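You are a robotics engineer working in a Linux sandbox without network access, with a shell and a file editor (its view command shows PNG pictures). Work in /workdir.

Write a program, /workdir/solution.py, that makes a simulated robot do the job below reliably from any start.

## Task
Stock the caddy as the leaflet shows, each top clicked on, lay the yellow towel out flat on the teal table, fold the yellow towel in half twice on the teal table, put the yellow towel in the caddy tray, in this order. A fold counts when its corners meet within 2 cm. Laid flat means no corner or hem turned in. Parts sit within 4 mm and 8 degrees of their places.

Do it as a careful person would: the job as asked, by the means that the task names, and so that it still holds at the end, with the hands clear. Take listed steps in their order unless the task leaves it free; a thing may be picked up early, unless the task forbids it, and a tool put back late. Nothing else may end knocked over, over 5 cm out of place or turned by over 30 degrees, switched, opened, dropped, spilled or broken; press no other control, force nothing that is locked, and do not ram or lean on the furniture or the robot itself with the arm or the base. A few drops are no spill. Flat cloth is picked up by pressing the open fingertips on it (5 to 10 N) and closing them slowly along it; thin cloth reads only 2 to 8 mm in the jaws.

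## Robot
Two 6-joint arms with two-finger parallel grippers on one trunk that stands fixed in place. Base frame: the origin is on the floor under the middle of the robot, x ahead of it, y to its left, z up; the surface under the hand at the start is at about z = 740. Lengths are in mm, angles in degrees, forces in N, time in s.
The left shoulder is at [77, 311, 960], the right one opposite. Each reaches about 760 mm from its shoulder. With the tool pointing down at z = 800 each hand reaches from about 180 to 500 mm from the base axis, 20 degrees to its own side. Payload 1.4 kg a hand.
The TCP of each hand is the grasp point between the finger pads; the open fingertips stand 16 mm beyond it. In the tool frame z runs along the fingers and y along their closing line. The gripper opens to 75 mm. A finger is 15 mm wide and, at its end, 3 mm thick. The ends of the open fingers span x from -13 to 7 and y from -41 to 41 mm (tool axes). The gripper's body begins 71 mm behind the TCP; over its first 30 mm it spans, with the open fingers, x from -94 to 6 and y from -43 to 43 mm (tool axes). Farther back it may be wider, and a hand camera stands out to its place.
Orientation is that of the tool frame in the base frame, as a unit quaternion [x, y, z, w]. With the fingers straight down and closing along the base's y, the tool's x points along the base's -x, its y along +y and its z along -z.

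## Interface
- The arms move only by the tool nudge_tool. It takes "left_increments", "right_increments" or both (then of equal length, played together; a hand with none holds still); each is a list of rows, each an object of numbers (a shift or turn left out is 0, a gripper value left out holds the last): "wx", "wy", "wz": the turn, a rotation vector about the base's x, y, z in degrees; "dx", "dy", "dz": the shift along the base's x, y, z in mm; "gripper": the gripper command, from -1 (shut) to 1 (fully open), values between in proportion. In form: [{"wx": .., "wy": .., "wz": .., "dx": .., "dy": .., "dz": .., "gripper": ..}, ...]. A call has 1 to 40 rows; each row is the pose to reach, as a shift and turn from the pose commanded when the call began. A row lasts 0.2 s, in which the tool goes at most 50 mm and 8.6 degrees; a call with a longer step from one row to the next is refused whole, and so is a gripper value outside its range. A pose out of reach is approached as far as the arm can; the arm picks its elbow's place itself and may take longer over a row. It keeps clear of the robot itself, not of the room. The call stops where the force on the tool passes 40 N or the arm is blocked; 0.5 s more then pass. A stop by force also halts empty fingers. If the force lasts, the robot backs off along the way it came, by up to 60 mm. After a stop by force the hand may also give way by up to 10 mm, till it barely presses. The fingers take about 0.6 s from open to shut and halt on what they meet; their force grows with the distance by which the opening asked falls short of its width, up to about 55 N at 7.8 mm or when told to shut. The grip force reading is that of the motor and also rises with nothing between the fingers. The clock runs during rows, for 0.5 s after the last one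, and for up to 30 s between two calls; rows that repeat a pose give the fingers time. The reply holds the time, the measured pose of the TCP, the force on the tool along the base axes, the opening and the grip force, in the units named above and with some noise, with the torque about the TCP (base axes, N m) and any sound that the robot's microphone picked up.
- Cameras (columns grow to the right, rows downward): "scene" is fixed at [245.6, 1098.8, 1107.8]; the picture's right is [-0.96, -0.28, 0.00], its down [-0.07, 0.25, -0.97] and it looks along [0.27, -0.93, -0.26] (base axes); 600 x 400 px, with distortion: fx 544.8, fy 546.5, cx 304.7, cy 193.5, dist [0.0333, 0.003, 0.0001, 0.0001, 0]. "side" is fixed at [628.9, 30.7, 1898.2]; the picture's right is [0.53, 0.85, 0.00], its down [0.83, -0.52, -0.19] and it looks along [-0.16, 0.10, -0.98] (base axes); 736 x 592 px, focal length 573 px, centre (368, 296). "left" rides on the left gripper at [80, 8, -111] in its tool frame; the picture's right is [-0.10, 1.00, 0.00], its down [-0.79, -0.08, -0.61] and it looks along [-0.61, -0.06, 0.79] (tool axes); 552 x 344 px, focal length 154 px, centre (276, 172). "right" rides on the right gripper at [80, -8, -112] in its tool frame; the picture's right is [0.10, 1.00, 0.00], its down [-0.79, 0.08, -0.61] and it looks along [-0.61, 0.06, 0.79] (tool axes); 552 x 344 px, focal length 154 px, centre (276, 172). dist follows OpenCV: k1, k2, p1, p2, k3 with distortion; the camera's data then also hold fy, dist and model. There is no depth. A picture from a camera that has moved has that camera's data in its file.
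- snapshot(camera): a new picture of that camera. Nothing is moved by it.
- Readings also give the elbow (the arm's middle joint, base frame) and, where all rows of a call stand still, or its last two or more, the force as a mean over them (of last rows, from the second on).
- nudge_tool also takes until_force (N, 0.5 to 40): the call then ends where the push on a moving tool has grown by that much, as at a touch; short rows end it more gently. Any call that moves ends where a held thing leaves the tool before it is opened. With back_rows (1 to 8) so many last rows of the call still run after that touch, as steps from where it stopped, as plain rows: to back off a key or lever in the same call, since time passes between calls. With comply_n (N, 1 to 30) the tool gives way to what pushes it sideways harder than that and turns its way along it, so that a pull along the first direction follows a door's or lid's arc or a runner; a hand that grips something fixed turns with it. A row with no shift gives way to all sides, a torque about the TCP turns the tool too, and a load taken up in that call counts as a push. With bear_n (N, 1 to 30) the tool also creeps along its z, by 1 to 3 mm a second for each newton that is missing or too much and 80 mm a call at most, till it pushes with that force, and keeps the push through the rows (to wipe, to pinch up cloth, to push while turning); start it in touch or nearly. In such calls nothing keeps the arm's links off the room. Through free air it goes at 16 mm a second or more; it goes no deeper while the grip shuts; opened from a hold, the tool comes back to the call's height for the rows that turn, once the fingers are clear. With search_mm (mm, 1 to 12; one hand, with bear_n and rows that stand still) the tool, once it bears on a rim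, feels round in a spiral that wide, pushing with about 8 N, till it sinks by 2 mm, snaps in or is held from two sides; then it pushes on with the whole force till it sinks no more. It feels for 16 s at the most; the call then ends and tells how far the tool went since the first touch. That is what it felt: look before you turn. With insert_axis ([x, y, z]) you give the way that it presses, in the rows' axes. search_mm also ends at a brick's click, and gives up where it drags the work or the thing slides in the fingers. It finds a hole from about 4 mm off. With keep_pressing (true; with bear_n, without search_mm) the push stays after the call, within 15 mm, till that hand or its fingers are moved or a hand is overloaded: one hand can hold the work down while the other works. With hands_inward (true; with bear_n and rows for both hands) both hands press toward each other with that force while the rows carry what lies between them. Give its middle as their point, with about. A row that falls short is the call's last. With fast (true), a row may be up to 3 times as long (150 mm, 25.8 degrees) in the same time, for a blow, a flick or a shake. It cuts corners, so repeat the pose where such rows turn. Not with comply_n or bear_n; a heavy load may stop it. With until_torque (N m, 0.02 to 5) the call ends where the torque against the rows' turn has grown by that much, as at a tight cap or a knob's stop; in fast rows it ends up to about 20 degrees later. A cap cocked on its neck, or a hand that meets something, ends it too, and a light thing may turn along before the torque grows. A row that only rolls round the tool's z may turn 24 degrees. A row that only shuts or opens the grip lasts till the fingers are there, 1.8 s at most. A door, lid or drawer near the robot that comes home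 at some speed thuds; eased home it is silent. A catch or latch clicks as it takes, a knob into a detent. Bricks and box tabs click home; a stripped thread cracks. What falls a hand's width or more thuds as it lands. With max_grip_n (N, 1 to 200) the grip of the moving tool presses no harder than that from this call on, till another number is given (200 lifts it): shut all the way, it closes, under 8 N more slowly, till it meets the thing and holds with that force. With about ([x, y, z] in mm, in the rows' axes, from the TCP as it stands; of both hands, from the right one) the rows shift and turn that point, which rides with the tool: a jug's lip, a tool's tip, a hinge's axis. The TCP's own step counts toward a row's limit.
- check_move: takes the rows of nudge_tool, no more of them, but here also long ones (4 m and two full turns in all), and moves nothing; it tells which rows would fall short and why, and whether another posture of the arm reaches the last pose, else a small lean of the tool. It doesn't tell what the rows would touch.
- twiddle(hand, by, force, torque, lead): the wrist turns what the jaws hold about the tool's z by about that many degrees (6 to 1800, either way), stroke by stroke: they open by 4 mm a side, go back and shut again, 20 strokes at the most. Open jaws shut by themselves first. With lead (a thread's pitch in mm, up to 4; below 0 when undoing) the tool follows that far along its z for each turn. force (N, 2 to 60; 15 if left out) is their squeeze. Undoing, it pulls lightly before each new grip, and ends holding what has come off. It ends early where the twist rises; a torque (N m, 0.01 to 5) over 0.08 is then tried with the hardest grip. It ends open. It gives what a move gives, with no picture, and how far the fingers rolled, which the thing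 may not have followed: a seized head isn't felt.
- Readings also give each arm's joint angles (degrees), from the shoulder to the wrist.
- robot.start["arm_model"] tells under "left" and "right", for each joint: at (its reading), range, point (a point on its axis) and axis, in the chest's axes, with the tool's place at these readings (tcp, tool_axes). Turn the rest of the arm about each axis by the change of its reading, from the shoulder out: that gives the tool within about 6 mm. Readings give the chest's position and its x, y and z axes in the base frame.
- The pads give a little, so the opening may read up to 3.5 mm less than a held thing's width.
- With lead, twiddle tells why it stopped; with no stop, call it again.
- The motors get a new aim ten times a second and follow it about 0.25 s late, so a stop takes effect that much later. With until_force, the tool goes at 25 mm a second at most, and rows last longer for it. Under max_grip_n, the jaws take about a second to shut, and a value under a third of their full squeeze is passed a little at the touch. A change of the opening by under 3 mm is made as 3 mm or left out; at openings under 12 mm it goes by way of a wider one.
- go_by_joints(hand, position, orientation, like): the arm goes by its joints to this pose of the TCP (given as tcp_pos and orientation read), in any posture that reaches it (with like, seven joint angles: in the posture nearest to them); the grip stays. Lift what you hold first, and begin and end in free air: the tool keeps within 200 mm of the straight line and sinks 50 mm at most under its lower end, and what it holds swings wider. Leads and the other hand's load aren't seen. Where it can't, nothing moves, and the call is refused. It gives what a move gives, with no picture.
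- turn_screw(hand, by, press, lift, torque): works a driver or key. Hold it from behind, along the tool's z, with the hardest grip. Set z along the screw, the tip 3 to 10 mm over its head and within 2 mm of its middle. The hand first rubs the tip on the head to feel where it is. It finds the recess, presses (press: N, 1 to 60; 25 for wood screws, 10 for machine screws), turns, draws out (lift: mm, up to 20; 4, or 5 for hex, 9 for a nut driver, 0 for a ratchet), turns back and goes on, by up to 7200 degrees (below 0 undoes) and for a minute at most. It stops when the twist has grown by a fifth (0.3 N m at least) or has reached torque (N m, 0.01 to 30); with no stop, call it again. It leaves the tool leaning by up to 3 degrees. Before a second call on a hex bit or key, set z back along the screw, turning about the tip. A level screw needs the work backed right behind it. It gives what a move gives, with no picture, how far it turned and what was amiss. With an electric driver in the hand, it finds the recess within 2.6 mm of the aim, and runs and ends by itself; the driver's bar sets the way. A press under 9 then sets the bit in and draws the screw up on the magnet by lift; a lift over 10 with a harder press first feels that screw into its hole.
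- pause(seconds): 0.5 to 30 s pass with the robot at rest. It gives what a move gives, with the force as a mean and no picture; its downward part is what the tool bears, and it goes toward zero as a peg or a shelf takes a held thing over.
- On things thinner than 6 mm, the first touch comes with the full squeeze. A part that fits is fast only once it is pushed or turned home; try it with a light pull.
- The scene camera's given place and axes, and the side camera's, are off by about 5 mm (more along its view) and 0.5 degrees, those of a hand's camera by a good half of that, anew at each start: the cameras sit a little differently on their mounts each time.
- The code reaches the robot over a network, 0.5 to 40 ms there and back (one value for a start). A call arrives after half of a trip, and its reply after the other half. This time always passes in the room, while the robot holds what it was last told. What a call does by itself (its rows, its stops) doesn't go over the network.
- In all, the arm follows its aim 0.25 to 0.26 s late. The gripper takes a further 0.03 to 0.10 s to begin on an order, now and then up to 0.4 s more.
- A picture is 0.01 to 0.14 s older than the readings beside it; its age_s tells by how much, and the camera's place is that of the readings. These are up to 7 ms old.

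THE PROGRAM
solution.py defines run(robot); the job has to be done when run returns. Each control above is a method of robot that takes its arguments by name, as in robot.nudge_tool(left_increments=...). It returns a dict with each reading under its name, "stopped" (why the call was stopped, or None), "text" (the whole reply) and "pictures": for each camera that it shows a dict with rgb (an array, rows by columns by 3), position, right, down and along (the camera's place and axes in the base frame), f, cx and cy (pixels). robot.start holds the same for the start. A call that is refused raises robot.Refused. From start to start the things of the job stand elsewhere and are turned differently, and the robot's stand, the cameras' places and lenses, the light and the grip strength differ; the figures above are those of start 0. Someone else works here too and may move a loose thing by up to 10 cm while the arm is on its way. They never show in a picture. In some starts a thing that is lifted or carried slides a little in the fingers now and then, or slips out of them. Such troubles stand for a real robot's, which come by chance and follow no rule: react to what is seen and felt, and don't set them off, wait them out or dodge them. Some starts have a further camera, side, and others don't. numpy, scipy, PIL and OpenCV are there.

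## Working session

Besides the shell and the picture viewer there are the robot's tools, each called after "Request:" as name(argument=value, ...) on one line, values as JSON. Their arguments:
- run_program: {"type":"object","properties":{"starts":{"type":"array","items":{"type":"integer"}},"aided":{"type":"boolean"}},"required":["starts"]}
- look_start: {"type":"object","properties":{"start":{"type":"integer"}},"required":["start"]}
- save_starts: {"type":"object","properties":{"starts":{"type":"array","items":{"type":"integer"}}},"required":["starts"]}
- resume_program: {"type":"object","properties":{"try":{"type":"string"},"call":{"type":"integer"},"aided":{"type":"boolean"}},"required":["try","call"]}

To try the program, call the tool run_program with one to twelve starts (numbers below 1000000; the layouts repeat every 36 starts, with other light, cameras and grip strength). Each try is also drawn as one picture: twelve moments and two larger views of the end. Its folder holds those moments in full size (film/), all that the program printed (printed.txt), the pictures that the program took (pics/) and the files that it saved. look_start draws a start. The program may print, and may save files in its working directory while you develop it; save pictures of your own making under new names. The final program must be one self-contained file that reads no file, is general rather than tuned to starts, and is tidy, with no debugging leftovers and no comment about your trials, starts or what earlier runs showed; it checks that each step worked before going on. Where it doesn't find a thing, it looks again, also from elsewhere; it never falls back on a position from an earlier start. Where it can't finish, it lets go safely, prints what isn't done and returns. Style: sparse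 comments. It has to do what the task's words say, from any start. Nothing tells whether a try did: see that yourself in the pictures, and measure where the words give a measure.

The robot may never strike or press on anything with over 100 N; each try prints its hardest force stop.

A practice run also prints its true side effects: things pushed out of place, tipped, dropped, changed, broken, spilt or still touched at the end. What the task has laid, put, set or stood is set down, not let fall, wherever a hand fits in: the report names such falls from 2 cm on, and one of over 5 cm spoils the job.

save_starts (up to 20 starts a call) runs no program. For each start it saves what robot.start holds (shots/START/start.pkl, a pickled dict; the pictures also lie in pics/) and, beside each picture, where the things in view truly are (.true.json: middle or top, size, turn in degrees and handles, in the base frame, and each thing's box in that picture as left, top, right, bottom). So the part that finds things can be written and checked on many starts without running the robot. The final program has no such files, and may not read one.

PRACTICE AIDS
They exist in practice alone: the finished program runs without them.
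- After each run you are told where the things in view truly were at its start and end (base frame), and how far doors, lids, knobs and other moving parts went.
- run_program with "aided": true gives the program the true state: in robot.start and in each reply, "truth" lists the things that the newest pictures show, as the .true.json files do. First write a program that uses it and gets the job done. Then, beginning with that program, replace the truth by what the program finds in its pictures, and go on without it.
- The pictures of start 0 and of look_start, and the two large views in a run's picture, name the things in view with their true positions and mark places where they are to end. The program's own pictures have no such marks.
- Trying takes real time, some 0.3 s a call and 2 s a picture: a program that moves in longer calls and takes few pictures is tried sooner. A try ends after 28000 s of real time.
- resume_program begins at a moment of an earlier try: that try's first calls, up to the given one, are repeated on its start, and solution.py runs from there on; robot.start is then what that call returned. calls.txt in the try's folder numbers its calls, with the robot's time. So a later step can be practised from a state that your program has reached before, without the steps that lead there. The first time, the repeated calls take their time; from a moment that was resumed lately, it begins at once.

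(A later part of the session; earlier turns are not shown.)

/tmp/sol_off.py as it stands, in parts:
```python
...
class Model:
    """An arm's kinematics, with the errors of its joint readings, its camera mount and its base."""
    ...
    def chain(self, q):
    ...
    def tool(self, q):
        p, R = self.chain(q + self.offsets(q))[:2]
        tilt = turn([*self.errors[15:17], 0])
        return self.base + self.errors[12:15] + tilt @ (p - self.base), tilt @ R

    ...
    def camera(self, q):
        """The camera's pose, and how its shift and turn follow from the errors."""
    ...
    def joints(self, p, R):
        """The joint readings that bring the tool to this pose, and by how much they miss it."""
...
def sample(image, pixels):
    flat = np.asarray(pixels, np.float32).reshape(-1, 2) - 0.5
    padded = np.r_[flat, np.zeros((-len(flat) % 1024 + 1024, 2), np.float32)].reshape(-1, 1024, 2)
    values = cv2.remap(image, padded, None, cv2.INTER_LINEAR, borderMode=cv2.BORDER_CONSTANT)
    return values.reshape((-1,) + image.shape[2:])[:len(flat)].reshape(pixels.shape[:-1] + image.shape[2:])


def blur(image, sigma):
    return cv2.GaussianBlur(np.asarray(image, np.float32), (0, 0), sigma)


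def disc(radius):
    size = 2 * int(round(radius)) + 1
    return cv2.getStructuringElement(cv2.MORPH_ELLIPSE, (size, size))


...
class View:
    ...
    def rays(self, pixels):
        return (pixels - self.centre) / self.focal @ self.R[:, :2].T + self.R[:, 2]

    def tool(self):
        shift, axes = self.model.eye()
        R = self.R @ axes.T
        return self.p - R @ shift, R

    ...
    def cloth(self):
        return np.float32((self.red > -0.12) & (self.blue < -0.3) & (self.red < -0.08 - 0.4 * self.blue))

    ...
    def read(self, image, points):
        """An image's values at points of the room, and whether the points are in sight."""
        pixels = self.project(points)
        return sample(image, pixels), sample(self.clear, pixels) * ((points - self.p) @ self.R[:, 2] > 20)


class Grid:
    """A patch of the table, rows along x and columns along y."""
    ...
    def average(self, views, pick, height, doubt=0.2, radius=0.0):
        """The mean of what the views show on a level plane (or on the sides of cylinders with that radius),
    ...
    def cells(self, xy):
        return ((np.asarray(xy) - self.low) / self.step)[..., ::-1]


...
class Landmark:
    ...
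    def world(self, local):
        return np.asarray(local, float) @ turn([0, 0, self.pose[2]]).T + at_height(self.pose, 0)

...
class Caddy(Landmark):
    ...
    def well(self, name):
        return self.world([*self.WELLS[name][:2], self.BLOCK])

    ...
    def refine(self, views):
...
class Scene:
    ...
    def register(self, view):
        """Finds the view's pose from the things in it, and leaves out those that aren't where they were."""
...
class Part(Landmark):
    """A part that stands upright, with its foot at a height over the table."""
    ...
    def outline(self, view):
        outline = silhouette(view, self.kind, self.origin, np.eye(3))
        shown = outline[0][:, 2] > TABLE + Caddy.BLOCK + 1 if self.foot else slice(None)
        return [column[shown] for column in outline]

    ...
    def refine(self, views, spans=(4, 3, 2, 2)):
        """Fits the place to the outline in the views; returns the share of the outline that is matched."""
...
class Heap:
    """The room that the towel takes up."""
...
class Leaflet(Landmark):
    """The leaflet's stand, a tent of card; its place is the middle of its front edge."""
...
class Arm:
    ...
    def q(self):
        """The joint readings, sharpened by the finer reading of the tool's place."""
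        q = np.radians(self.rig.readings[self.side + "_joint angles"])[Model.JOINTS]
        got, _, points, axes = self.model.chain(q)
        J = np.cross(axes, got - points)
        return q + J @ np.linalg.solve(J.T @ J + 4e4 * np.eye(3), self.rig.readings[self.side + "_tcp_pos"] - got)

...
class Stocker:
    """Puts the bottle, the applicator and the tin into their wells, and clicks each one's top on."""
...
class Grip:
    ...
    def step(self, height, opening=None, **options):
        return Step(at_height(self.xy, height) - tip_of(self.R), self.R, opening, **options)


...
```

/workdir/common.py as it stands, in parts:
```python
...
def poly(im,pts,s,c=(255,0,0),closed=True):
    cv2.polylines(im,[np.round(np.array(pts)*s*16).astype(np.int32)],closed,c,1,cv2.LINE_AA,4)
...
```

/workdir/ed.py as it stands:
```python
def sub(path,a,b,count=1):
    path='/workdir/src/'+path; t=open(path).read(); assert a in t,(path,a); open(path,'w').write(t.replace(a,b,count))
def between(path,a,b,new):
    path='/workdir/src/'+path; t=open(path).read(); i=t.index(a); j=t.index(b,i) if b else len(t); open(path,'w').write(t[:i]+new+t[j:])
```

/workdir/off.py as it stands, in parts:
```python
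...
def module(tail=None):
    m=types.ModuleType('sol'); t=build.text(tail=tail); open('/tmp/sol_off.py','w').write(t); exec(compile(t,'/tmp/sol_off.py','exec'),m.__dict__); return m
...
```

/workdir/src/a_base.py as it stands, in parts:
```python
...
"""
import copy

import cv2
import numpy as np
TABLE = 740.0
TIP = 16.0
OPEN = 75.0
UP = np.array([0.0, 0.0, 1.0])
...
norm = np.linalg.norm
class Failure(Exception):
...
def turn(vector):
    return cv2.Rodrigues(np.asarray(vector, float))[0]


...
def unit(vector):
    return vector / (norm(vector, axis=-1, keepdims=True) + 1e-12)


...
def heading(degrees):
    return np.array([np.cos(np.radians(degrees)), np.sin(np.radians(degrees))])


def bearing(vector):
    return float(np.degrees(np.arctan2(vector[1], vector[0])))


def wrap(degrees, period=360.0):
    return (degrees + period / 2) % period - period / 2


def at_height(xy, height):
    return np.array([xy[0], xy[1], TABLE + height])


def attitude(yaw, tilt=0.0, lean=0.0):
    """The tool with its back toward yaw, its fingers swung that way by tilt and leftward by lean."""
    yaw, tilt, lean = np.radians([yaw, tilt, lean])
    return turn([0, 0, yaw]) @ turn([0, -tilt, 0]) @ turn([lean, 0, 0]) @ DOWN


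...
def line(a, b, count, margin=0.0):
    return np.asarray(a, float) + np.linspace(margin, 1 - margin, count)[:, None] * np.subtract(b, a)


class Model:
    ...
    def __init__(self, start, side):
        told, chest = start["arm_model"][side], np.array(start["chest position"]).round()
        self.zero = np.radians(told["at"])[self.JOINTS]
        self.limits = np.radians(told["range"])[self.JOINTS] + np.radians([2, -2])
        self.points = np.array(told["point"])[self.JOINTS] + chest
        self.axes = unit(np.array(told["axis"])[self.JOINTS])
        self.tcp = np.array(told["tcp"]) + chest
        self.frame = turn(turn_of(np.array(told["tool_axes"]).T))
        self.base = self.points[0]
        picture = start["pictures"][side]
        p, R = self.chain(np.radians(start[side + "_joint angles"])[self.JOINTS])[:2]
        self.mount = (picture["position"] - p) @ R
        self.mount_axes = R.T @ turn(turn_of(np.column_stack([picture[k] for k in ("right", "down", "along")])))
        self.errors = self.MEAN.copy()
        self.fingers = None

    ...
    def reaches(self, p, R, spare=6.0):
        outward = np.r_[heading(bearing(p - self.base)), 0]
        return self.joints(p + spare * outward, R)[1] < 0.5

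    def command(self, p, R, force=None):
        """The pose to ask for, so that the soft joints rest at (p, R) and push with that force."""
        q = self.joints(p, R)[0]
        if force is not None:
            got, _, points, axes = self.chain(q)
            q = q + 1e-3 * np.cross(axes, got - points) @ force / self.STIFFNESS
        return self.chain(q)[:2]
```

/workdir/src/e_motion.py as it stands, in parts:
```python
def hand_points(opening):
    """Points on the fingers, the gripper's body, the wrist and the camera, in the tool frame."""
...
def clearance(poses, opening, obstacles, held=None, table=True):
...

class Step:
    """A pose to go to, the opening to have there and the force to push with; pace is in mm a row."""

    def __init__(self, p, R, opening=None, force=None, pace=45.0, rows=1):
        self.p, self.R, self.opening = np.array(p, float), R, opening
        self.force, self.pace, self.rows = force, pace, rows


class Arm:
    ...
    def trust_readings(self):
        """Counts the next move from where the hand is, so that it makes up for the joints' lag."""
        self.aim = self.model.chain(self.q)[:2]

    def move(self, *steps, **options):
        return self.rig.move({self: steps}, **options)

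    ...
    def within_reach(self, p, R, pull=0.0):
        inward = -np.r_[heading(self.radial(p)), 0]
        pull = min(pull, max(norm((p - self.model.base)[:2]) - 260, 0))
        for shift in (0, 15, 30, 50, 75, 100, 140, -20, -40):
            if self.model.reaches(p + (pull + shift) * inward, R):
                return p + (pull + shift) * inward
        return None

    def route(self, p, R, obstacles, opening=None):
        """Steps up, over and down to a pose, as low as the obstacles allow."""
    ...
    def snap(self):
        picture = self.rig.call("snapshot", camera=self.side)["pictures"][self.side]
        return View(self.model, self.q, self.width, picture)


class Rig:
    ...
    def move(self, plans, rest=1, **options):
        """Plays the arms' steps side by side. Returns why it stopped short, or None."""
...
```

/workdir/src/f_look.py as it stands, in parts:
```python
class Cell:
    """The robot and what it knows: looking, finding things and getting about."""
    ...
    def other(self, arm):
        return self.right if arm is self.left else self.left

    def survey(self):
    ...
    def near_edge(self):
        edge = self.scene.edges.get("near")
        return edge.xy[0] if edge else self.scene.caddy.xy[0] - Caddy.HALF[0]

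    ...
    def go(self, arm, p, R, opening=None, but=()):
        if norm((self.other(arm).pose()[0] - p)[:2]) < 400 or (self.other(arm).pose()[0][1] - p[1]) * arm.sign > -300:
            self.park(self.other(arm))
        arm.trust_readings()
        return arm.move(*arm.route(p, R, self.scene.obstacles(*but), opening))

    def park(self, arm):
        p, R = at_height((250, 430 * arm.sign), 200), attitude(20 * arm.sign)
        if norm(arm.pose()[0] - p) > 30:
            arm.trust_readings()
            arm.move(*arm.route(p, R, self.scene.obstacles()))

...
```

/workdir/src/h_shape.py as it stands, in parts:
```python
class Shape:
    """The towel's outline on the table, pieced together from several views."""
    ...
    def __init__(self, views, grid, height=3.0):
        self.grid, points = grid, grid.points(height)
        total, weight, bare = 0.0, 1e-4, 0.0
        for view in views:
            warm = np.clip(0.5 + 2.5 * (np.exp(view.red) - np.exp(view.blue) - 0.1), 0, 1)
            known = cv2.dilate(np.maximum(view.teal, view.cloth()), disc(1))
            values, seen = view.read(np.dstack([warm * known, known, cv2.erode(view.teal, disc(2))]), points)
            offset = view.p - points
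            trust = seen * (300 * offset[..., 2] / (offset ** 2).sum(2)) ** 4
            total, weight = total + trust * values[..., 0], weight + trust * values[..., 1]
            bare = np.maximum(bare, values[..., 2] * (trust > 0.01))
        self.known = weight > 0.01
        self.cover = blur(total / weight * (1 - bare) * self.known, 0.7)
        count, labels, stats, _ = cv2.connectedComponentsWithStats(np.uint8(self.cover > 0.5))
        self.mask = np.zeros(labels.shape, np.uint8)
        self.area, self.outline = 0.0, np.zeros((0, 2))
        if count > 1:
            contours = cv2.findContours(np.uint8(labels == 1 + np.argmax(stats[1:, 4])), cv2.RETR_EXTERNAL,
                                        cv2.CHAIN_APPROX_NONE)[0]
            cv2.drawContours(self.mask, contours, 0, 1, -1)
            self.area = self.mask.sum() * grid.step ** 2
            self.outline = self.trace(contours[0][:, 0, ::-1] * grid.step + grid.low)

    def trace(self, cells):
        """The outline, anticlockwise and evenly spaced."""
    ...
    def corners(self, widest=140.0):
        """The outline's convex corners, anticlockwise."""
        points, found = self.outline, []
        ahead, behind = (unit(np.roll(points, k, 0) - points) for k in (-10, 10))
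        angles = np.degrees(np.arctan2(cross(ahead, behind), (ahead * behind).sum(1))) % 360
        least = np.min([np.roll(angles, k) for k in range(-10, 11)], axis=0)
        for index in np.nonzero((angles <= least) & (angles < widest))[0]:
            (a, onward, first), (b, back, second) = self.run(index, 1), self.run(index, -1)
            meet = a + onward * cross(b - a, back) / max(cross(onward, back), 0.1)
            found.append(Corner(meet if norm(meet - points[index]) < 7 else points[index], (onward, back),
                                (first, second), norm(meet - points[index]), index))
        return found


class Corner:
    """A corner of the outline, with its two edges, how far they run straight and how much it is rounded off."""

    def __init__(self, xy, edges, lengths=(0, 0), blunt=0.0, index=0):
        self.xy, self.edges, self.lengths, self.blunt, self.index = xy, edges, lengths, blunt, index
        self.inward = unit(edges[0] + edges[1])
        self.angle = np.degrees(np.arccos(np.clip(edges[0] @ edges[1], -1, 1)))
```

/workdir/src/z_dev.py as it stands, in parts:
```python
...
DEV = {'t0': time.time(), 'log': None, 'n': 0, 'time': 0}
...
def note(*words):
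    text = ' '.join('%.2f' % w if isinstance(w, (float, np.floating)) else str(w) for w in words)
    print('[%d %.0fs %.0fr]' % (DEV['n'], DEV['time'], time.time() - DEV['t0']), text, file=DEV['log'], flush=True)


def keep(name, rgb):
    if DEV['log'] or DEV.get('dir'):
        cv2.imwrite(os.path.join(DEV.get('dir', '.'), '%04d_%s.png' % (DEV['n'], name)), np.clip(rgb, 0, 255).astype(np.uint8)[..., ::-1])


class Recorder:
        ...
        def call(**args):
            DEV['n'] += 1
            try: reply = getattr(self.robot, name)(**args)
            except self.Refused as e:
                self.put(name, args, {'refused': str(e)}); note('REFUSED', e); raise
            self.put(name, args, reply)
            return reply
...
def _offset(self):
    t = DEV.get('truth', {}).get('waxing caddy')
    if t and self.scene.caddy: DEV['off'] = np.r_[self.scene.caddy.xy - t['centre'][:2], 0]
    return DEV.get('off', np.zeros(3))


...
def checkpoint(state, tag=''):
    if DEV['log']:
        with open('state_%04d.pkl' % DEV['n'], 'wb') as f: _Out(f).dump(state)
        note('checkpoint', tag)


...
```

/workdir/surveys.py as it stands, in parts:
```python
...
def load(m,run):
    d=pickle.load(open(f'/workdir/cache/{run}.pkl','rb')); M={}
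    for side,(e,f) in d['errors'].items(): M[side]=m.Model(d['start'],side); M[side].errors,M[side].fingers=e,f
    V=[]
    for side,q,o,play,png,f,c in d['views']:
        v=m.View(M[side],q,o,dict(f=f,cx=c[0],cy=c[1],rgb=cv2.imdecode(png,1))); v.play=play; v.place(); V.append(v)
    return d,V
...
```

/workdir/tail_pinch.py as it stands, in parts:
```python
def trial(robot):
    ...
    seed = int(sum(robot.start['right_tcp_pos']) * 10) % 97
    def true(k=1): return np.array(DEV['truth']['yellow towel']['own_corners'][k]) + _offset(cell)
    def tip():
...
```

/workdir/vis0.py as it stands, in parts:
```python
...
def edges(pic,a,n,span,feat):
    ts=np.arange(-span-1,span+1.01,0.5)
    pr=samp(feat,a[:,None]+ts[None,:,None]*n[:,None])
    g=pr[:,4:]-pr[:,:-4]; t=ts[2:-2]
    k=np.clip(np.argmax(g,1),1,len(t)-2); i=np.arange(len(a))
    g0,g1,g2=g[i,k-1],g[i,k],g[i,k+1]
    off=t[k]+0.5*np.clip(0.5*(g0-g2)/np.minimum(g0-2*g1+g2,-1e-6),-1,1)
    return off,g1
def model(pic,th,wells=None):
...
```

```bash
cd /workdir && python3 - <<'E'
from ed import *
sub('a_base.py','import copy\n','import copy\nimport itertools\n')
sub('h_shape.py','''            self.outline = self.trace(contours[0][:, 0, ::-1] * grid.step + grid.low)
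''','''        if self.area > 1500:
            self.outline = self.trace(contours[0][:, 0, ::-1] * grid.step + grid.low)

    @property
    def centre(self):
        return self.grid.xy[self.mask > 0].mean(0).astype(float)

    def hidden(self):
        """The points of the outline beyond which nothing was seen."""
        sure = cv2.erode(np.float32(self.known), disc(3), borderValue=0)
        return self.outline[sample(sure, self.grid.cells(self.outline) + 0.5) < 0.5]

    def agrees(self, view, xy):
        """Whether a new view shows the towel round that place as it was."""
        points = self.grid.points(3)[norm(self.grid.xy - xy, axis=2) < 110]
        inside = sample(blur(self.mask, 3), self.grid.cells(points[:, :2]) + 0.5)
        (teal, seen), cloth = view.read(view.teal, points), view.read(view.cloth(), points)[0]
        shares = [(seen * part * wrong).sum() / ((seen * part).sum() + 50)
                  for part, wrong in ((inside > 0.95, teal), (inside < 0.05, cloth))]
        note("agrees", np.array(shares) * 100)  #dev
        return shares[0] < 0.1 and shares[1] < 0.3
''')
sub('h_shape.py','''        return found

''','''        return found

    def quad(self):
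        """The four corners that span most of the outline."""
        quads = itertools.combinations(self.corners(), 4)
        return max(quads, key=lambda quad: cv2.contourArea(np.float32([c.xy for c in quad])), default=None)

    def measure(self):
        """The quad, its sides' lengths and how far the outline strays from it."""
        quad = self.quad()
        if quad is None:
            return None, np.zeros(4), np.inf
        points = np.array([corner.xy for corner in quad])
        polygon = np.float32(points)
        stray = max(abs(cv2.pointPolygonTest(polygon, tuple(point), True)) for point in self.outline)
        return quad, norm(np.roll(points, -1, 0) - points, axis=1), stray

''')
sub('h_shape.py','''        self.angle = np.degrees(np.arccos(np.clip(edges[0] @ edges[1], -1, 1)))
''','''        self.angle = np.degrees(np.arccos(np.clip(edges[0] @ edges[1], -1, 1)))

    @property
    def likeness(self):
        """How much it looks like one of the towel's own corners, from 0 to 1."""
        return np.exp(-((self.angle - 88) / 28) ** 2) * (0.6 + 0.4 * min(*self.lengths, 150) / 150)
''')
sub('e_motion.py','''class Step:''','''def hands_apart(first, second):
    a, b = (p + hand_points(50) @ R.T for p, R in (first, second))
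    return norm(a[:, None] - b, axis=2).min()


class Step:''')
sub('f_look.py','''    def park(self, arm):''','''    def go_together(self, goals, openings):
        routes = {arm: arm.route(*goal, self.scene.obstacles(), openings[arm]) for arm, goal in goals.items()}
        count = max(map(len, routes.values()))
        routes = {arm: steps + steps[-1:] * (count - len(steps)) for arm, steps in routes.items()}
        poses = [[(step.p, step.R) for step in routes[arm]] if arm in routes else [arm.pose()] * count for arm in self.arms]
        if min(map(hands_apart, *poses)) < 20 + 40 * (len(goals) == 1):
            for arm in self.arms:
                self.park(arm)
            routes = {arm: arm.route(*goal, self.scene.obstacles(), openings[arm]) for arm, goal in goals.items()}
            count = max(map(len, routes.values()))
            routes = {arm: steps + steps[-1:] * (count - len(steps)) for arm, steps in routes.items()}
        for arm in goals:
            arm.trust_readings()
        return self.rig.move(routes)

    def park(self, arm):''')
E
cat > src/i_towel.py <<'E'


def tip_of(R):
    """The way from the TCP to the lowest part of the fingertips."""
    x = np.clip(-1.5 - 40 * R[2, 0], -8, 5)
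    return np.r_[(R @ [x, 0, TIP])[:2], min((R @ [edge, 0, TIP])[2] for edge in (-8, 5))]


def tip_pose(xy, height, R):
    return at_height(xy, height) - tip_of(R), R


class Grip:
    """A pinch at the cloth's rim: the outer finger sweeps the rim against the inner one, which stays at the anchor."""

    def __init__(self, corner, yaw, tilt, bite=38.0):
        self.corner, self.yaw, self.tilt, self.bite = corner, yaw, tilt, bite
        self.R, self.opening, closing = attitude(yaw, tilt), bite + 5, heading(yaw + 90)
        self.aligned = abs(closing @ corner.inward)
        self.xy = corner.xy + (bite - self.opening / 2) * corner.inward
        self.anchor = self.xy + self.opening / 2 * closing * np.clip(2 * closing @ corner.inward, -1, 1)

    def at(self, corner):
        return Grip(corner, self.yaw, self.tilt, self.bite)


class Handler:
    """Looks at the towel, pinches it, carries it and lets it go."""

    PRESS = 6.5

    def __init__(self, cell):
        self.cell, self.scene, self.rig = cell, cell.scene, cell.rig
        self.left, self.right = cell.arms
        self.shape, self.views = None, []
        self.last = self.scene.towel.corners.mean(0) if self.scene.towel else self.scene.caddy.xy - [0, 500]

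    def outlook(self, arm, xy, side):
        """A pose beside the place from which the camera looks down on it."""
        for pull, lean in ((20, 0), (40, 15), (60, 30), (110, 30), (150, 42), (210, 42)):
            spot = xy + [0, 165 * side]
            spot = spot - pull * heading(arm.radial(spot))
            spot[0] = max(spot[0], 230)
            R = attitude(np.clip(wrap(90 * side - arm.radial(spot)), -105, 105) + arm.radial(spot), -24, -side * lean)
            for height in (250, 300):
                p = at_height(spot, height)
                if arm.model.reaches(p, R) and clearance([(p, R)], OPEN, self.scene.obstacles()) > 20:
                    return p, R
        return None

    def views_of(self, xy):
        views, wishes = [], [(self.right, -1), (self.left, 1)]
        goals = {arm: self.outlook(arm, xy, side) for arm, side in wishes}
        rounds = [{arm: goal for arm, goal in goals.items() if goal}]
        rounds += [{self.cell.other(arm): self.outlook(self.cell.other(arm), xy - [0, 100 * side], side)}
                   for arm, side in wishes if not goals[arm]]
        for goals in rounds:
            if goals and all(goals.values()):
                self.cell.go_together(goals, dict.fromkeys(goals, OPEN))
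                views += [self.snap(arm) for arm in goals]
        return views

    def snap(self, arm):
        view = arm.snap()
        self.scene.register(view)
        return view

    def look(self):
        """Finds the towel's whole outline."""
        home = self.scene.caddy.xy - [0, 380]
        for xy in (self.last, home, home - [0, 300], home + [150, -150], self.scene.caddy.xy, self.last):
            self.views = []
            for _ in range(3):
                self.views += self.views_of(xy)
                shape = Shape(self.views, Grid(xy - 380, xy + 380, 2))
                if shape.area < 6000:
                    break
                self.shape, self.last, self.scene.towel = shape, shape.centre, Heap(shape.outline)
                hidden = shape.hidden()
                hidden = hidden[hidden[:, 0] > self.cell.near_edge() + 12]
                show(self, "shape")  #dev
                if len(hidden) < 8:
                    return shape
                xy = (shape.centre + hidden.mean(0)) / 2
            else:
                return self.shape
        raise Failure("the towel is not to be found")

    def grips(self, arm, corner, least=0.0, bite=38.0, wanted=None):
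        """Ways to pinch a corner, as (cost, grip), the cheapest first."""
        radial, found = arm.radial(corner.xy), []
        obstacles = self.scene.obstacles(self.scene.towel)
        if corner.xy[0] < self.cell.near_edge() + 6:
            return []
        for yaw in bearing(corner.inward) + np.arange(0, 360, 15):
            turned = wrap(yaw - radial)
            for tilt in (0, 10, 18, 25, 31, 37, 43) if abs(turned) < 100 else ():
                grip = Grip(corner, radial + turned, tilt, bite)
                pose = tip_pose(grip.xy, 0, grip.R)
                if grip.aligned < least:
                    break
                if arm.model.reaches(*pose, 12):
                    room = clearance([pose], grip.opening, obstacles)
                    pushed = clearance([arm.model.command(*pose, -self.PRESS * UP)], grip.opening, [Trunk], table=False)
                    if room > 5 and pushed > 12:
                        twist = 0 if wanted is None else abs(wrap(yaw - wanted)) / 10
                        found.append((0.4 * tilt + abs(turned) / 25 + 20 * max(0.7 - grip.aligned, 0) + twist
                                      + 0.3 * max(25 - room, 0), grip))
                    break
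        return sorted(found, key=lambda item: item[0])

    def pair(self, corners, wanted=None):
        """The best grips of both hands on two corners, and their cost."""
        options = [self.grips(arm, corner, 0.8 * (corner.angle > 125), wanted=wanted)
                   for arm, corner in zip(self.cell.arms, corners)]
        for (first, left), (second, right) in sorted(itertools.product(*options), key=lambda two: two[0][0] + two[1][0]):
            if hands_apart(tip_pose(left.anchor, 0, left.R), tip_pose(right.anchor, 0, right.R)) > 35:
                return first + second, {self.left: left, self.right: right}
        return np.inf, None

    def take(self, grips, refine=None):
        """Pinches the cloth. Returns the grips as they were made, or None with the hands empty."""
        goals = {arm: tip_pose(grip.xy, 85, grip.R) for arm, grip in grips.items()}
        goals = {arm: (arm.within_reach(p, R), R) for arm, (p, R) in goals.items()}
        if self.cell.go_together(goals, dict.fromkeys(goals, OPEN)):
            return None
        views = [self.snap(arm) for arm in grips]
        if not all(self.shape.agrees(view, grip.xy) for view, grip in zip(views, grips.values())):
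            return None
        shape = Shape(self.views + views, self.shape.grid)
        corners = refine(shape) if refine else shape.corners(165)
        for arm, grip in grips.items():
            nearest = min(corners, key=lambda corner: norm(corner.xy - grip.corner.xy), default=grip.corner)
            note("take", arm.side, "yaw", grip.yaw, "tilt", grip.tilt, "aligned", grip.aligned, grip.corner.xy, "moved", nearest.xy - grip.corner.xy, "angle", nearest.angle, true_corner(self, nearest.xy))  #dev
            grips[arm] = grip.at(nearest) if norm(nearest.xy - grip.corner.xy) < 25 else grip
            arm.trust_readings()
        self.rig.move({arm: [Step(*goals[arm], grip.opening), Step(*tip_pose(grip.xy, 12, grip.R), pace=15)]
                       for arm, grip in grips.items()})
        push = -self.PRESS * UP
        for arm in grips:
            arm.trust_readings()
        self.rig.move({arm: [Step(*tip_pose(grip.xy, 0, grip.R), pace=4),
                             Step(*tip_pose(grip.xy, 0, grip.R), force=push, rows=3),
                             Step(*tip_pose(grip.xy, 0, grip.R), force=push, rows=2),
                             Step(*tip_pose(grip.anchor, 0, grip.R), 13.0, 1.1 * push, rows=8),
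                             Step(*tip_pose(grip.anchor, 0, grip.R), 0.0, 1.1 * push)]
                       for arm, grip in grips.items()}, rest=2)
        note("shut", [(arm.width, arm.pose()[0] - tip_pose(grip.anchor, 0, grip.R)[0], arm.force) for arm, grip in grips.items()])  #dev
        self.rig.move({arm: [Step(*tip_pose(grip.anchor, 0, grip.R), rows=2),
                             Step(*tip_pose(grip.anchor, 14, grip.R), pace=7)] for arm, grip in grips.items()})
        held(self, grips, "taken")  #dev
        if self.holds(grips):
            return grips
        self.let_go(grips)
        return None

    @staticmethod
    def holds(arms):
        return all(arm.width > 0.8 for arm in arms)

    def posture(self, arm, xy, height, yaw):
        """The most upright pose that has the fingertips there."""
        radial = arm.radial(xy)
        axis, roll = np.r_[heading(radial - 90), 0], np.clip(wrap(yaw - radial), -100, 100)
        for swing in range(0, 76, 4):
            pose = tip_pose(xy, height, turn(np.radians(swing) * axis) @ attitude(radial + roll))
            if arm.model.reaches(*pose, 12):
                return pose
        note("UNREACHED", arm.side, xy, height)  #dev
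        return tip_pose(xy, height, turn(np.radians(48) * axis) @ attitude(radial + roll))

    def carry(self, paths, pace=22.0, rest=1):
        """Takes the fingertips through (xy, height, yaw) places; tells whether the cloth is still held."""
        stopped = self.rig.move({arm: [Step(*self.posture(arm, *place), pace=pace) for place in path]
                                 for arm, path in paths.items()}, rest)
        return self.holds(paths) and not stopped

    def tip(self, arm):
        p, R = arm.pose()
        return p + tip_of(R)

    def let_go(self, arms, opening=50.0):
        plans = {}
        for arm in arms:
            p, R = arm.pose()
            arm.trust_readings()
            lift = opening / 2 * abs(R[2, 1])
            plans[arm] = [Step(p + (1 + lift / 2) * UP, R, 25.0), Step(p + (3 + lift) * UP, R, opening, rows=3),
                          Step(p + (25 + lift) * UP, R, pace=8), Step(arm.within_reach(p + 70 * UP, R), R, pace=20)]
        self.rig.move(plans, rest=0)

    def abandon(self, arms):
        """Lowers what is still held onto the table, and lets go."""
        note("ABANDON", [(arm.side, arm.width) for arm in arms])  #dev
        for arm in [arm for arm in arms if self.holds([arm])]:
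            tip, yaw = self.tip(arm), bearing(arm.pose()[1][:, 1]) - 90
            xy = np.array([max(tip[0], self.cell.near_edge() + 150), min(tip[1], self.scene.caddy.xy[1] - 280)])
            self.cell.park(self.cell.other(arm)) if not self.holds([self.cell.other(arm)]) else None
            self.carry({arm: [(xy, max(tip[2] - TABLE, 30), yaw), (xy + [60, 0], 25, yaw)]})
            self.let_go([arm])
            self.last = xy
        self.let_go([arm for arm in arms if arm.asked < 20]) if any(arm.asked < 20 for arm in arms) else None
E
cat > src/j_fold.py <<'E'


class Folder(Handler):
    """Lays the towel flat, folds it twice and puts it in the tray."""

    def run(self):
        for _ in range(4):
            self.flatten()
            if self.fold_once() and self.fold_again() and self.stow():
                return
            return  #dev
        raise Failure("the towel is not folded in the tray")

    def bounds(self):
        """How far left the towel may lie, and the x of its far hem when it is laid out."""
        caddy = self.scene.caddy.world([[-113, -148, 0], [113, -148, 0]])
        return min(caddy[:, 1].min() - 55, 150.0), max(self.cell.near_edge() + 345, 590.0)

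    def is_flat(self):
        quad, sides, stray = self.shape.measure()
        note("flat?", sides, "stray", stray, "area", self.shape.area / 300 ** 2, quad and np.array([c.angle for c in quad]))  #dev
        return np.abs(sides - 303).max() < 13 and stray < 12

    def flatten(self):
        for _ in range(7):
            checkpoint(self, "flatten")  #dev
            self.look()
            if self.is_flat() and self.far_corners()[0] < np.inf:
                return
            self.improve()
        raise Failure("the towel does not lie flat")

    def promise(self, a, b):
        """How likely two corners of the outline are the ends of one hem."""
        count, distance = len(self.shape.outline), norm(a.xy - b.xy)
        rim = Shape.STEP * min((a.index - b.index) % count, (b.index - a.index) % count)
        straight = np.exp(-((distance - 303) / 20) ** 2 - ((rim - distance) / 20) ** 2)
        return (a.likeness + b.likeness + 0.8 * min(distance, 300) / 300 + straight * a.likeness * b.likeness
                - max(rim - 330, 0) / 150 - max(distance - 320, 0) / 40)

    def improve(self):
        shape, (limit, far) = self.shape, self.bounds()
        corners = shape.corners(160)
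        pairs = sorted(((self.promise(*two), two) for two in itertools.combinations(corners, 2)
                        if norm(two[0].xy - two[1].xy) > 120), key=lambda item: -item[0])
        shift = np.array([far - 160 - shape.centre[0], limit - shape.outline[:, 1].max()])
        options = []
        for promise, two in pairs[:6]:
            if options and promise < max(option[0] for option in options):
                break
            for order in (two, two[::-1]):
                across = bearing(order[0].xy - order[1].xy)
                if abs(wrap(across - 90)) < 115:
                    cost, grips = self.pair(order, across - 90)
                    note("pair", promise, order[0].xy, order[1].xy, cost)  #dev
                    if grips:
                        options.append((promise - cost / 100, grips))
        merit, grips = max(options, key=lambda option: option[0], default=(-9, None))
        if norm(shift) > 60 and pairs and merit < pairs[0][0] - 0.45 and self.drag(corners, shift):
            return
        if grips:
            self.hang_out(grips)

    def drag(self, corners, shift):
        """Pulls the towel along by its leading corner."""
        for corner in sorted(corners, key=lambda corner: 0.5 * max(corner.angle - 100, 0) - corner.xy @ unit(shift)):
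            options = [(cost + norm(corner.xy + shift - arm.model.base[:2]) / 20, arm, grip) for arm in self.cell.arms
                       for cost, grip in self.grips(arm, corner, 0.8 * (corner.angle > 125))[:1]]
            if options:
                _, arm, grip = min(options, key=lambda option: option[0])
                note("drag", arm.side, corner.xy, shift)  #dev
                self.cell.park(self.cell.other(arm))
                if self.take({arm: grip}):
                    end = grip.xy + shift
                    self.carry({arm: [(xy, 18, grip.yaw) for xy in line(grip.anchor, end, 5)[1:]] + [(end, 7, grip.yaw)]})
                    self.let_go([arm])
                    self.last = self.last + shift
                return True
        return False

    def hang_out(self, grips):
        """Lifts the towel with both hands, draws it taut between them and lays it down by dragging it forward."""
        grips = self.take(grips)
        if grips is None:
            return
        left, right = grips[self.left].anchor, grips[self.right].anchor
        middle, span, across = (left + right) / 2, norm(left - right), bearing(left - right)
        turned, (limit, far) = wrap(90 - across), self.bounds()
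        near = max(self.cell.near_edge() - 40, 235)

        def places(stations):
            return {arm: [(np.array(centre) + arm.sign * width / 2 * heading(across + share * turned), height,
                           grips[arm].yaw + share * turned) for centre, width, height, share in stations] for arm in grips}

        top = np.array([near + 60, limit - 150])
        rise = [(middle + t * (top - middle), span, height, t) for t, height in ((0, 60), (0.25, 170), (0.6, 290), (1, 380))]
        good = self.carry(places(rise), 28)
        held(self, grips, "hanging")  #dev
        for _ in range(8):
            if not good:
                break
            asked = span + 24
            top[1] = limit - 20 - max(asked, 260) / 2
            good = self.carry(places([(top, asked, 380, 1)]), 12, 2)
            span = norm(self.tip(self.left) - self.tip(self.right))
            note("stretch", asked, span, self.left.force, self.right.force)  #dev
            if span < asked - 9:
                break
        held(self, grips, "taut")  #dev
        y = top[1]
        way = [((near, y), span, 380, 1), ((near + 15, y), span, 315, 1)]
        way += [((x, y), span, height, 1) for x, height in line((near + 15, 315), (far - 45, 25), 6)[1:]]
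        if good and self.carry(places(way + [((far - 15, y), span, 7, 1)]), 20):
            held(self, grips, "laid")  #dev
            self.let_go(grips)
            self.last = np.array([far - 150, y])
        else:
            self.abandon(grips)

    def far_corners(self):
        quad = self.shape.quad()
        k = int(np.argmax([quad[k].xy[0] + quad[k - 1].xy[0] for k in range(4)]))
        across = bearing(quad[k].xy - quad[k - 1].xy)
        return *self.pair((quad[k], quad[k - 1]), across - 90), (quad[k - 3], quad[k - 2])

    @staticmethod
    def mirror(point, start, end):
        """Where a point of the cloth lands when the fold takes start to end."""
        way = unit(end - start)
        return point + 2 * ((start + end) / 2 - point) @ way * way

    def fold_over(self, grips, ends, height):
        paths = {}
        for arm, grip in grips.items():
            apex = 0.42 * norm(ends[arm] - grip.anchor)
            paths[arm] = [(grip.anchor + t * (ends[arm] - grip.anchor), max(rise * apex, height), grip.yaw)
                          for t, rise in ((0.1, 0.3), (0.3, 0.72), (0.45, 1), (0.55, 1), (0.75, 0.65), (0.95, 0.25), (1, 0))]
        if not self.carry(paths, 16):
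            self.abandon(grips)
            return False
        held(self, grips, "over")  #dev
        self.let_go(grips)
        return True

    def fold_once(self):
        checkpoint(self, "fold")  #dev
        _, grips, partners = self.far_corners()
        grips = self.take(grips)
        if grips is None:
            return False
        ends = {arm: self.mirror(grip.anchor, grip.corner.xy, partner.xy) for (arm, grip), partner in zip(grips.items(), partners)}
        self.last = self.last - [75, 0]
        done = self.fold_over(grips, ends, 10)
        quad, sides, stray = self.look().measure()
        note("half?", sides, "stray", stray)  #dev
        return done and quad is not None

    @staticmethod
    def middles(shape):
        quad = shape.quad() or []
        return [Corner((a.xy + b.xy) / 2, (heading(bearing(b.xy - a.xy) + 1), heading(bearing(b.xy - a.xy) + 179)),
                       (norm(b.xy - a.xy) / 2,) * 2) for a, b in zip(quad, quad[1:] + quad[:1])]

    def fold_again(self):
        checkpoint(self, "fold again")  #dev
        ends = sorted(self.middles(self.shape), key=lambda middle: middle.xy[1])[::3]
        options = [(cost + norm(ends[1].xy - arm.model.base[:2]) / 20, arm, grip) for arm in self.cell.arms
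                   for cost, grip in self.grips(arm, ends[0], 0.99, 32)[:1]]
        _, arm, grip = min(options, key=lambda option: option[0])
        self.cell.park(self.cell.other(arm))
        grips = self.take({arm: grip}, self.middles)
        if grips is None:
            return False
        self.last = self.last + [0, 75]
        done = self.fold_over(grips, {arm: self.mirror(grips[arm].anchor, grips[arm].corner.xy, ends[1].xy)}, 18)
        quad, sides, stray = self.look().measure()
        note("quarter?", sides, "stray", stray)  #dev
        return done and quad is not None

    def stow(self):
        checkpoint(self, "stow")  #dev
        arm, caddy = self.left, self.scene.caddy
        side = max(self.middles(self.shape), key=lambda middle: middle.xy[1])
        centre, options = self.shape.centre, self.grips(arm, side, 0.99, 40)
        self.cell.park(self.right)
        grips = self.take({arm: options[0][1]}, self.middles)
        if grips is None:
            return False
        grip = grips[arm]
        outward, tray = -grip.corner.inward, caddy.world(Caddy.TRAY)[:2]
        turned = wrap(90 + np.degrees(caddy.pose[2]) - bearing(outward))
        way, yaw = heading(bearing(outward) + turned), grip.yaw + turned
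        end = tray + (grip.anchor - centre) @ outward * way
        path = [(grip.anchor - 40 * outward, 70, grip.yaw), (grip.anchor - 70 * outward, 150, grip.yaw),
                (grip.anchor - 70 * outward, 290, grip.yaw), (end - 125 * way, 290, yaw)]
        if not self.carry({arm: path}, 22, 3):
            return self.abandon(grips)
        held(self, grips, "carried")  #dev
        path = [(end - 125 * way, 150, yaw), (end - 115 * way, 125, yaw), (end - 70 * way, 95, yaw), (end - 25 * way, 55, yaw), (end, 30, yaw)]
        self.carry({arm: path}, 12)
        held(self, grips, "in tray")  #dev
        self.let_go(grips)
        self.last = tray
        self.views = self.views_of(tray)
        show(self, "end")  #dev
        return True
E
cat > src/y_main.py <<'E'


def run(robot):
    cell = Cell(robot)
    try:
        cell.survey()
        Stocker(cell).run()
        Folder(cell).run()
    except Failure as failure:
        print("Not done:", failure)
E
cat >> src/z_dev.py <<'E'


def _towel(h):
    t = DEV.get('truth', {}).get('yellow towel')
    return (np.array(t['own_corners']) + _offset(h.cell) - [0, 0, TABLE], t) if t else (None, None)


def true_corner(h, xy):
    c, t = _towel(h)
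    if c is None: return ''
    k = int(np.argmin(norm(c[:, :2] - xy, axis=1)))
    return 'true %d at %s' % (k, np.r_[c[k, :2] - xy, c[k, 2]])


def _flat(c): return ' '.join('(%d %d %d)' % tuple(p) for p in c.round())


def held(h, grips, tag):
    for arm in grips: keep(tag.replace(' ', '') + '_' + arm.side, arm.snap().rgb)
    try: keep(tag.replace(' ', '') + '_scene', h.rig.call('snapshot', camera='scene')['pictures']['scene']['rgb']) if tag in ('taut', 'over', 'carried') else None
    except Exception: pass
    c, t = _towel(h)
    note(tag, [(arm.side, arm.width, (h.tip(arm) - [0, 0, TABLE]).round()) for arm in grips], '' if c is None else _flat(c))


def show(h, tag):
    c, t = _towel(h); s = h.shape
    g = Grid(h.last - 250, h.last + 250, 1.25)
    im = np.ascontiguousarray(np.clip(g.average(h.views, lambda v: v.rgb, 3, 0.001)[0], 0, 255).astype(np.uint8))
    f = lambda p: tuple(np.int32(g.cells(p[:2]) + .5))
    if tag != 'end':
        for p in s.outline: cv2.circle(im, f(p), 0, (255, 0, 0), -1)
        for k in s.corners(160): cv2.putText(im, '%d' % k.angle, f(k.xy - 22 * k.inward + [4, -12]), 0, .4, (0, 0, 0))
    if c is not None:
        for k, p in enumerate(c): cv2.circle(im, f(p), 2, (0, 0, 255), 1); cv2.putText(im, '%d:%d' % (k, p[2]), f(p + [-8 * (k - 1.5), 4, 0]), 0, .35, (255, 255, 255))
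        note(tag, _flat(c), 'open', t['lies_open'], 'top', t['top_z'] - TABLE, 'area', s.area / 9e4)
    keep(tag, im)
E
python3 build.py && python3 - <<'E'
from off import *
m=module()
E
```

```text
(no output)
```

```bash
cd /workdir && cat > mock.py <<'E'
from surveys import *
import time
m=module()
d=pickle.load(open('cache/009_start0.pkl','rb'))
start0=pickle.load(open('shots/0/start.pkl','rb'))
class Mock:
    class Refused(Exception): pass
    def __init__(s,caddy):
        s.start=start0; s.M={k:m.Model(start0,k) for k in ('left','right')}
        s.q={k:np.radians(start0[k+'_joint angles'])[m.Model.JOINTS] for k in s.M}; s.cmd={k:s.M[k].chain(s.q[k])[:2] for k in s.M}
        s.w={k:75. for k in s.M}; s.near=caddy[0]-169; s.poly=None; s.t=0; s.worst=99; s.apart=999
    def reading(s):
        r={'stopped':None,'text':'','heard':'','time':s.t}
        for k,M in s.M.items():
            r[k+'_joint angles']=list(np.degrees(np.insert(s.q[k],2,0))); r[k+'_tcp_pos']=M.chain(s.q[k])[0]; r[k+'_grip_width']=max(s.w[k],4); r[k+'_contact_force']=[0,0,0]
        return r
    def nudge_tool(s,**a):
        n=0
        for k,M in s.M.items():
            rows=a.get(k+'_increments')
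            if not rows: continue
            prev=np.zeros(6); n=len(rows)
            for row in rows:
                v=np.array([row.get(x,0) for x in ('dx','dy','dz','wx','wy','wz')])
                assert m.norm((v-prev)[:3])<=50 and m.norm((v-prev)[3:])<=8.6,(v,prev); prev=v
            p,R=s.cmd[k]; s.cmd[k]=(p+v[:3],m.turn(np.radians(v[3:]))@R); s.w[k]=(row['gripper']+1)*37.5
            e=M.errors; M.errors=e*0; s.q[k],miss=M.joints(*s.cmd[k]); M.errors=e
            if miss>2: print('MISS',k,miss,s.cmd[k][0])
        s.t+=n*.2+.5; m.DEV['time']=s.t; m.DEV['n']+=1
        s.apart=min(s.apart,m.hands_apart(*[s.M[k].tool(s.q[k]) for k in s.M]))
        return s.reading()
    def snapshot(s,camera):
        p,R,_=s.M[camera].camera(s.q[camera]); im=np.zeros((344,552,3),np.uint8)+90
        px=np.dstack(np.meshgrid(np.arange(552)+.5,np.arange(344)+.5)); rays=(px-[276,172])/154@R[:,:2].T+R[:,2]
        t=(743-p[2])/np.minimum(rays[...,2],-1e-3); xy=p[:2]+t[...,None]*rays[...,:2]
        im[(xy[...,0]>s.near)&(xy[...,0]<s.near+676)&(np.abs(xy[...,1])<1000)]=(80,112,110)
        mask=np.zeros((1200,2000),np.uint8); cv2.fillPoly(mask,[np.int32((s.poly+[0,1000])[:,::-1])],255)
        im[m.sample(mask,xy[...,::-1]+[1000,0])>128]=(190,160,25)
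        return {'pictures':{camera:dict(rgb=im,f=154.,cx=276.,cy=172.)}}
def rect(c,a,b,yaw=0): return np.array([[a,b],[-a,b],[-a,-b],[a,-b]])/2@m.turn([0,0,np.radians(yaw)])[:2,:2].T+c
def trial(caddy,towel,verbose=False):
    rob=Mock(caddy); m.DEV['n']=0; cell=m.Cell(rob); sc=cell.scene; sc.caddy=m.Caddy(caddy); sc.register=lambda v:None
    for a in cell.arms: a.model.fingers=1
    for n in ('bottle','applicator','tin'): sc.parts[n]=m.Part(n,sc.caddy.well(n),8)
    sc.leaflet=m.Leaflet((caddy[0]+150,caddy[1]),0)
    rob.poly=np.array([[-50,-150],[-70,-60],[-60,40],[0,160],[100,60],[120,-70],[50,-90]])+towel; sc.towel=m.Heap(rob.poly)
    m.held=lambda *a:None; m.show=lambda *a:None
    h=m.Folder(cell); lg=h.let_go
    def let_go(arms,*a):
        who=sys._getframe(1).f_code.co_name; tips=[h.tip(a) for a in arms]; lg(arms,*a); print('   released in',who,tips)
        c=rob.poly.mean(0)
        if who=='drag': rob.poly=rob.poly+tips[0][:2]-rob.poly[3]
        elif who=='hang_out': rob.poly=rect([tips[0][0]-138,(tips[0][1]+tips[1][1])/2 if tips[0][1]-tips[1][1]<320 else tips[0][1]-135],303,303,2)
        elif who=='fold_over' and len(tips)==2: rob.poly=rect(c-[74,0],155,303,2)
        elif who=='fold_over': rob.poly=rect(c+[0,74],155,155,2)
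    h.let_go=let_go
    tip=h.tip
    def limited(arm):
        p=tip(arm)
        if arm is h.right and p[2]>1000: p[1]=max(p[1],tip(h.left)[1]-270)
        return p
    h.tip=limited
    t=time.time(); h.run(); print(caddy,'sim',rob.t,'calls',m.DEV['n'],'cpu',time.time()-t,'apart',rob.apart)
if __name__=='__main__':
    for c,t in (((420,155),(380,-400)),((470,305),(506,-260)),((320,405),(371,-170)),((320,155),(350,-427))): trial(c,np.array(t))
E
python3 mock.py 2>&1 | grep -v "agrees\|stretch" | cut -c1-220 | head -120
```

```text
[1 6s 0r] flat? [0. 0. 0. 0.] stray inf area 0.42 None
[1 6s 1r] pair 2.26 [ 379.8 -236.3] [ 329.5 -552.2] 24.23
[1 6s 1r] pair 2.19 [ 379.8 -236.3] [ 503.2 -470.4] 28.41
[2 11s 2r] take left yaw -35.82 tilt 43 aligned 0.71 [ 379.8 -236.3] moved [-0.  -0.8] angle 70.45 
[2 11s 2r] take right yaw -7.67 tilt 0 aligned 0.97 [ 329.5 -552.2] moved [0.4 0.7] angle 72.22 
[4 17s 2r] shut [(4, array([-18.7,  34.4, -54.2]), array([0, 0, 0])), (4, array([ -3.2,   5.4, -13.4]), array([0, 0, 0]))]
   released in hang_out [array([637., -80., 747.]), array([ 636.9, -350. ,  747. ])]
[12 42s 3r] flat? [306.9 307.  306.9 306.5] stray 2.27 area 1.05 [90.4 88.6 90.7 90.6]
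[12 42s 5r] pair 3.75 [ 351.7 -373.8] [ 658.4 -363.2] inf
[12 42s 5r] pair 3.75 [ 658.4 -363.2] [ 351.7 -373.8] inf
[12 42s 6r] pair 3.74 [647.4 -56.4] [ 658.4 -363.2] inf
[12 42s 6r] pair 3.73 [340.7 -67.5] [ 351.7 -373.8] 3.22
[12 42s 7r] pair 3.72 [647.4 -56.4] [340.7 -67.5] inf
[12 42s 7r] pair 3.72 [340.7 -67.5] [647.4 -56.4] inf
[13 48s 7r] take left yaw 3.38 tilt 0 aligned 0.71 [340.7 -67.5] moved [ 0.4 -0.3] angle 91.85 
[13 48s 7r] take right yaw 3.48 tilt 0 aligned 0.71 [ 351.7 -373.8] moved [0.1 0.3] angle 89.72 
[15 54s 7r] shut [(4, array([ -3.6,  11.6, -26.3]), array([0, 0, 0])), (4, array([ -3.1,   1.3, -10.1]), array([0, 0, 0]))]
   released in hang_out [array([637. , -76.8, 747. ]), array([ 636.9, -346.8,  747. ])]
[23 78s 9r] flat? [306.3 306.  306.  306.9] stray 1.68 area 1.04 [90.2 91.6 91.6 90.3]
[23 78s 10r] pair 3.73 [340.7 -64.3] [ 351.5 -371. ] 3.10
[23 78s 10r] pair 3.73 [646.5 -53.4] [340.7 -64.3] inf
[23 78s 10r] pair 3.73 [340.7 -64.3] [646.5 -53.4] inf
[23 78s 11r] pair 3.73 [ 351.5 -371. ] [ 657.6 -359.2] inf
[23 78s 12r] pair 3.73 [ 657.6 -359.2] [ 351.5 -371. ] inf
[23 78s 13r] pair 3.71 [646.5 -53.4] [ 657.6 -359.2] inf
[24 84s 13r] take left yaw 3.02 tilt 0 aligned 0.71 [340.7 -64.3] moved [ 0.5 -0.1] angle 90.65 
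[24 84s 13r] take right yaw 3.12 tilt 0 aligned 0.71 [ 351.5 -371. ] moved [0.1 0.7] angle 89.82 
[26 90s 13r] shut [(4, array([ -3.6,  11.5, -26. ]), array([0, 0, 0])), (4, array([ -3.1,   1.2, -10.1]), array([0, 0, 0]))]
   released in hang_out [array([637. , -76.9, 747. ]), array([ 636.9, -346.9,  747. ])]
[34 114s 14r] flat? [306.2 306.1 306.1 306.6] stray 1.61 area 1.04 [90.8 91.3 91.9 89.7]
[34 114s 15r] pair 3.74 [340.6 -64.3] [ 351.6 -370.7] 3.08
[34 114s 16r] pair 3.73 [646.5 -53.4] [340.6 -64.3] inf
[34 114s 16r] pair 3.73 [340.6 -64.3] [646.5 -53.4] inf
[34 114s 17r] pair 3.72 [ 351.6 -370.7] [ 657.6 -359.3] inf
[34 114s 18r] pair 3.72 [ 657.6 -359.3] [ 351.6 -370.7] inf
[34 114s 19r] pair 3.71 [646.5 -53.4] [ 657.6 -359.3] inf
[35 120s 19r] take left yaw 3.22 tilt 0 aligned 0.71 [340.6 -64.3] moved [0.6 0.5] angle 88.05 
[35 120s 19r] take right yaw 2.86 tilt 0 aligned 0.71 [ 351.6 -370.7] moved [-0.3  0.3] angle 89.01 
[37 126s 19r] shut [(4, array([ -3.6,  11.5, -26. ]), array([0, 0, 0])), (4, array([ -3.1,   1.1, -10.1]), array([0, 0, 0]))]
   released in hang_out [array([637. , -77.1, 747. ]), array([ 636.9, -347.1,  747. ])]
[45 150s 20r] flat? [306.2 306.2 305.8 306. ] stray 1.71 area 1.04 [92.5 92.4 92.1 90. ]
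[45 150s 21r] pair 3.73 [646.5 -53.6] [340.9 -64.3] inf
[45 150s 22r] pair 3.73 [340.9 -64.3] [646.5 -53.6] inf
[45 150s 23r] pair 3.69 [646.5 -53.6] [ 657.6 -359.6] inf
[45 150s 23r] pair 3.68 [340.9 -64.3] [ 351.6 -370.1] 2.92
[45 150s 24r] pair 3.68 [ 351.6 -370.1] [ 657.6 -359.6] inf
[45 150s 24r] pair 3.68 [ 657.6 -359.6] [ 351.6 -370.1] inf
[46 157s 25r] take left yaw 2.71 tilt 0 aligned 0.71 [340.9 -64.3] moved [0.4 0.1] angle 90.53 
[46 157s 25r] take right yaw 2.20 tilt 0 aligned 0.71 [ 351.6 -370.1] moved [-0.1  0.3] angle 90.95 
[48 163s 25r] shut [(4, array([ -3.6,  11.4, -26. ]), array([0, 0, 0])), (4, array([ -3.1,   1.1, -10.1]), array([0, 0, 0]))]
   released in hang_out [array([637. , -76.8, 747. ]), array([ 636.9, -346.8,  747. ])]
[56 187s 26r] flat? [306.2 306.1 305.5 307. ] stray 1.74 area 1.04 [90.4 91.  92.6 90.6]
[56 187s 28r] pair 3.73 [ 351.7 -371. ] [ 657.7 -359.3] inf
[56 187s 28r] pair 3.73 [ 657.7 -359.3] [ 351.7 -371. ] inf
[56 187s 28r] pair 3.73 [341.  -64.2] [ 351.7 -371. ] 3.06
[56 187s 29r] pair 3.71 [646.3 -53.4] [341.  -64.2] inf
[56 187s 29r] pair 3.71 [341.  -64.2] [646.3 -53.4] inf
[56 187s 30r] pair 3.70 [646.3 -53.4] [ 657.7 -359.3] inf
[57 193s 31r] take left yaw 2.56 tilt 0 aligned 0.71 [341.  -64.2] moved [ 0.2 -0.1] angle 90.69 
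[57 193s 31r] take right yaw 3.30 tilt 0 aligned 0.71 [ 351.7 -371. ] moved [0.1 0.8] angle 90.55 
[59 199s 31r] shut [(4, array([ -3.6,  11.4, -26. ]), array([0, 0, 0])), (4, array([ -3.1,   1.2, -10.1]), array([0, 0, 0]))]
   released in hang_out [array([637. , -76.8, 747. ]), array([ 636.9, -346.8,  747. ])]
[67 223s 32r] flat? [306.2 306.1 306.  306.6] stray 1.63 area 1.04 [90.8 91.3 91.8 90.3]
[67 223s 33r] pair 3.74 [340.7 -64.3] [ 351.6 -370.7] 3.06
[67 223s 34r] pair 3.73 [646.5 -53.4] [340.7 -64.3] inf
[67 223s 34r] pair 3.73 [340.7 -64.3] [646.5 -53.4] inf
[67 223s 35r] pair 3.72 [ 351.6 -370.7] [ 657.6 -359.3] inf
[67 223s 36r] pair 3.72 [ 657.6 -359.3] [ 351.6 -370.7] inf
[67 223s 37r] pair 3.71 [646.5 -53.4] [ 657.6 -359.3] inf
[68 229s 37r] take left yaw 3.03 tilt 0 aligned 0.71 [340.7 -64.3] moved [ 0.5 -0. ] angle 90.75 
[68 229s 37r] take right yaw 2.86 tilt 0 aligned 0.71 [ 351.6 -370.7] moved [-0.3  0.3] angle 89.01 
[70 235s 37r] shut [(4, array([ -3.6,  11.5, -26. ]), array([0, 0, 0])), (4, array([ -3.1,   1.1, -10.1]), array([0, 0, 0]))]
   released in hang_out [array([637., -77., 747.]), array([ 636.9, -347. ,  747. ])]
Traceback (most recent call last):
  File "/workdir/mock.py", line 65, in <module>
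    for c,t in (((420,155),(380,-400)),((470,305),(506,-260)),((320,405),(371,-170)),((320,155),(350,-427))): trial(c,np.array(t))
                                                                                                              ~~~~~^^^^^^^^^^^^^^^
  File "/workdir/mock.py", line 63, in trial
    t=time.time(); h.run(); print(caddy,'sim',rob.t,'calls',m.DEV['n'],'cpu',time.time()-t,'apart',rob.apart)
                   ~~~~~^^
  File "/tmp/sol_off.py", line 1891, in run
    self.flatten()
    ~~~~~~~~~~~~^^
  File "/tmp/sol_off.py", line 1914, in flatten
    raise Failure("the towel does not lie flat")
sol.Failure: the towel does not lie flat
```

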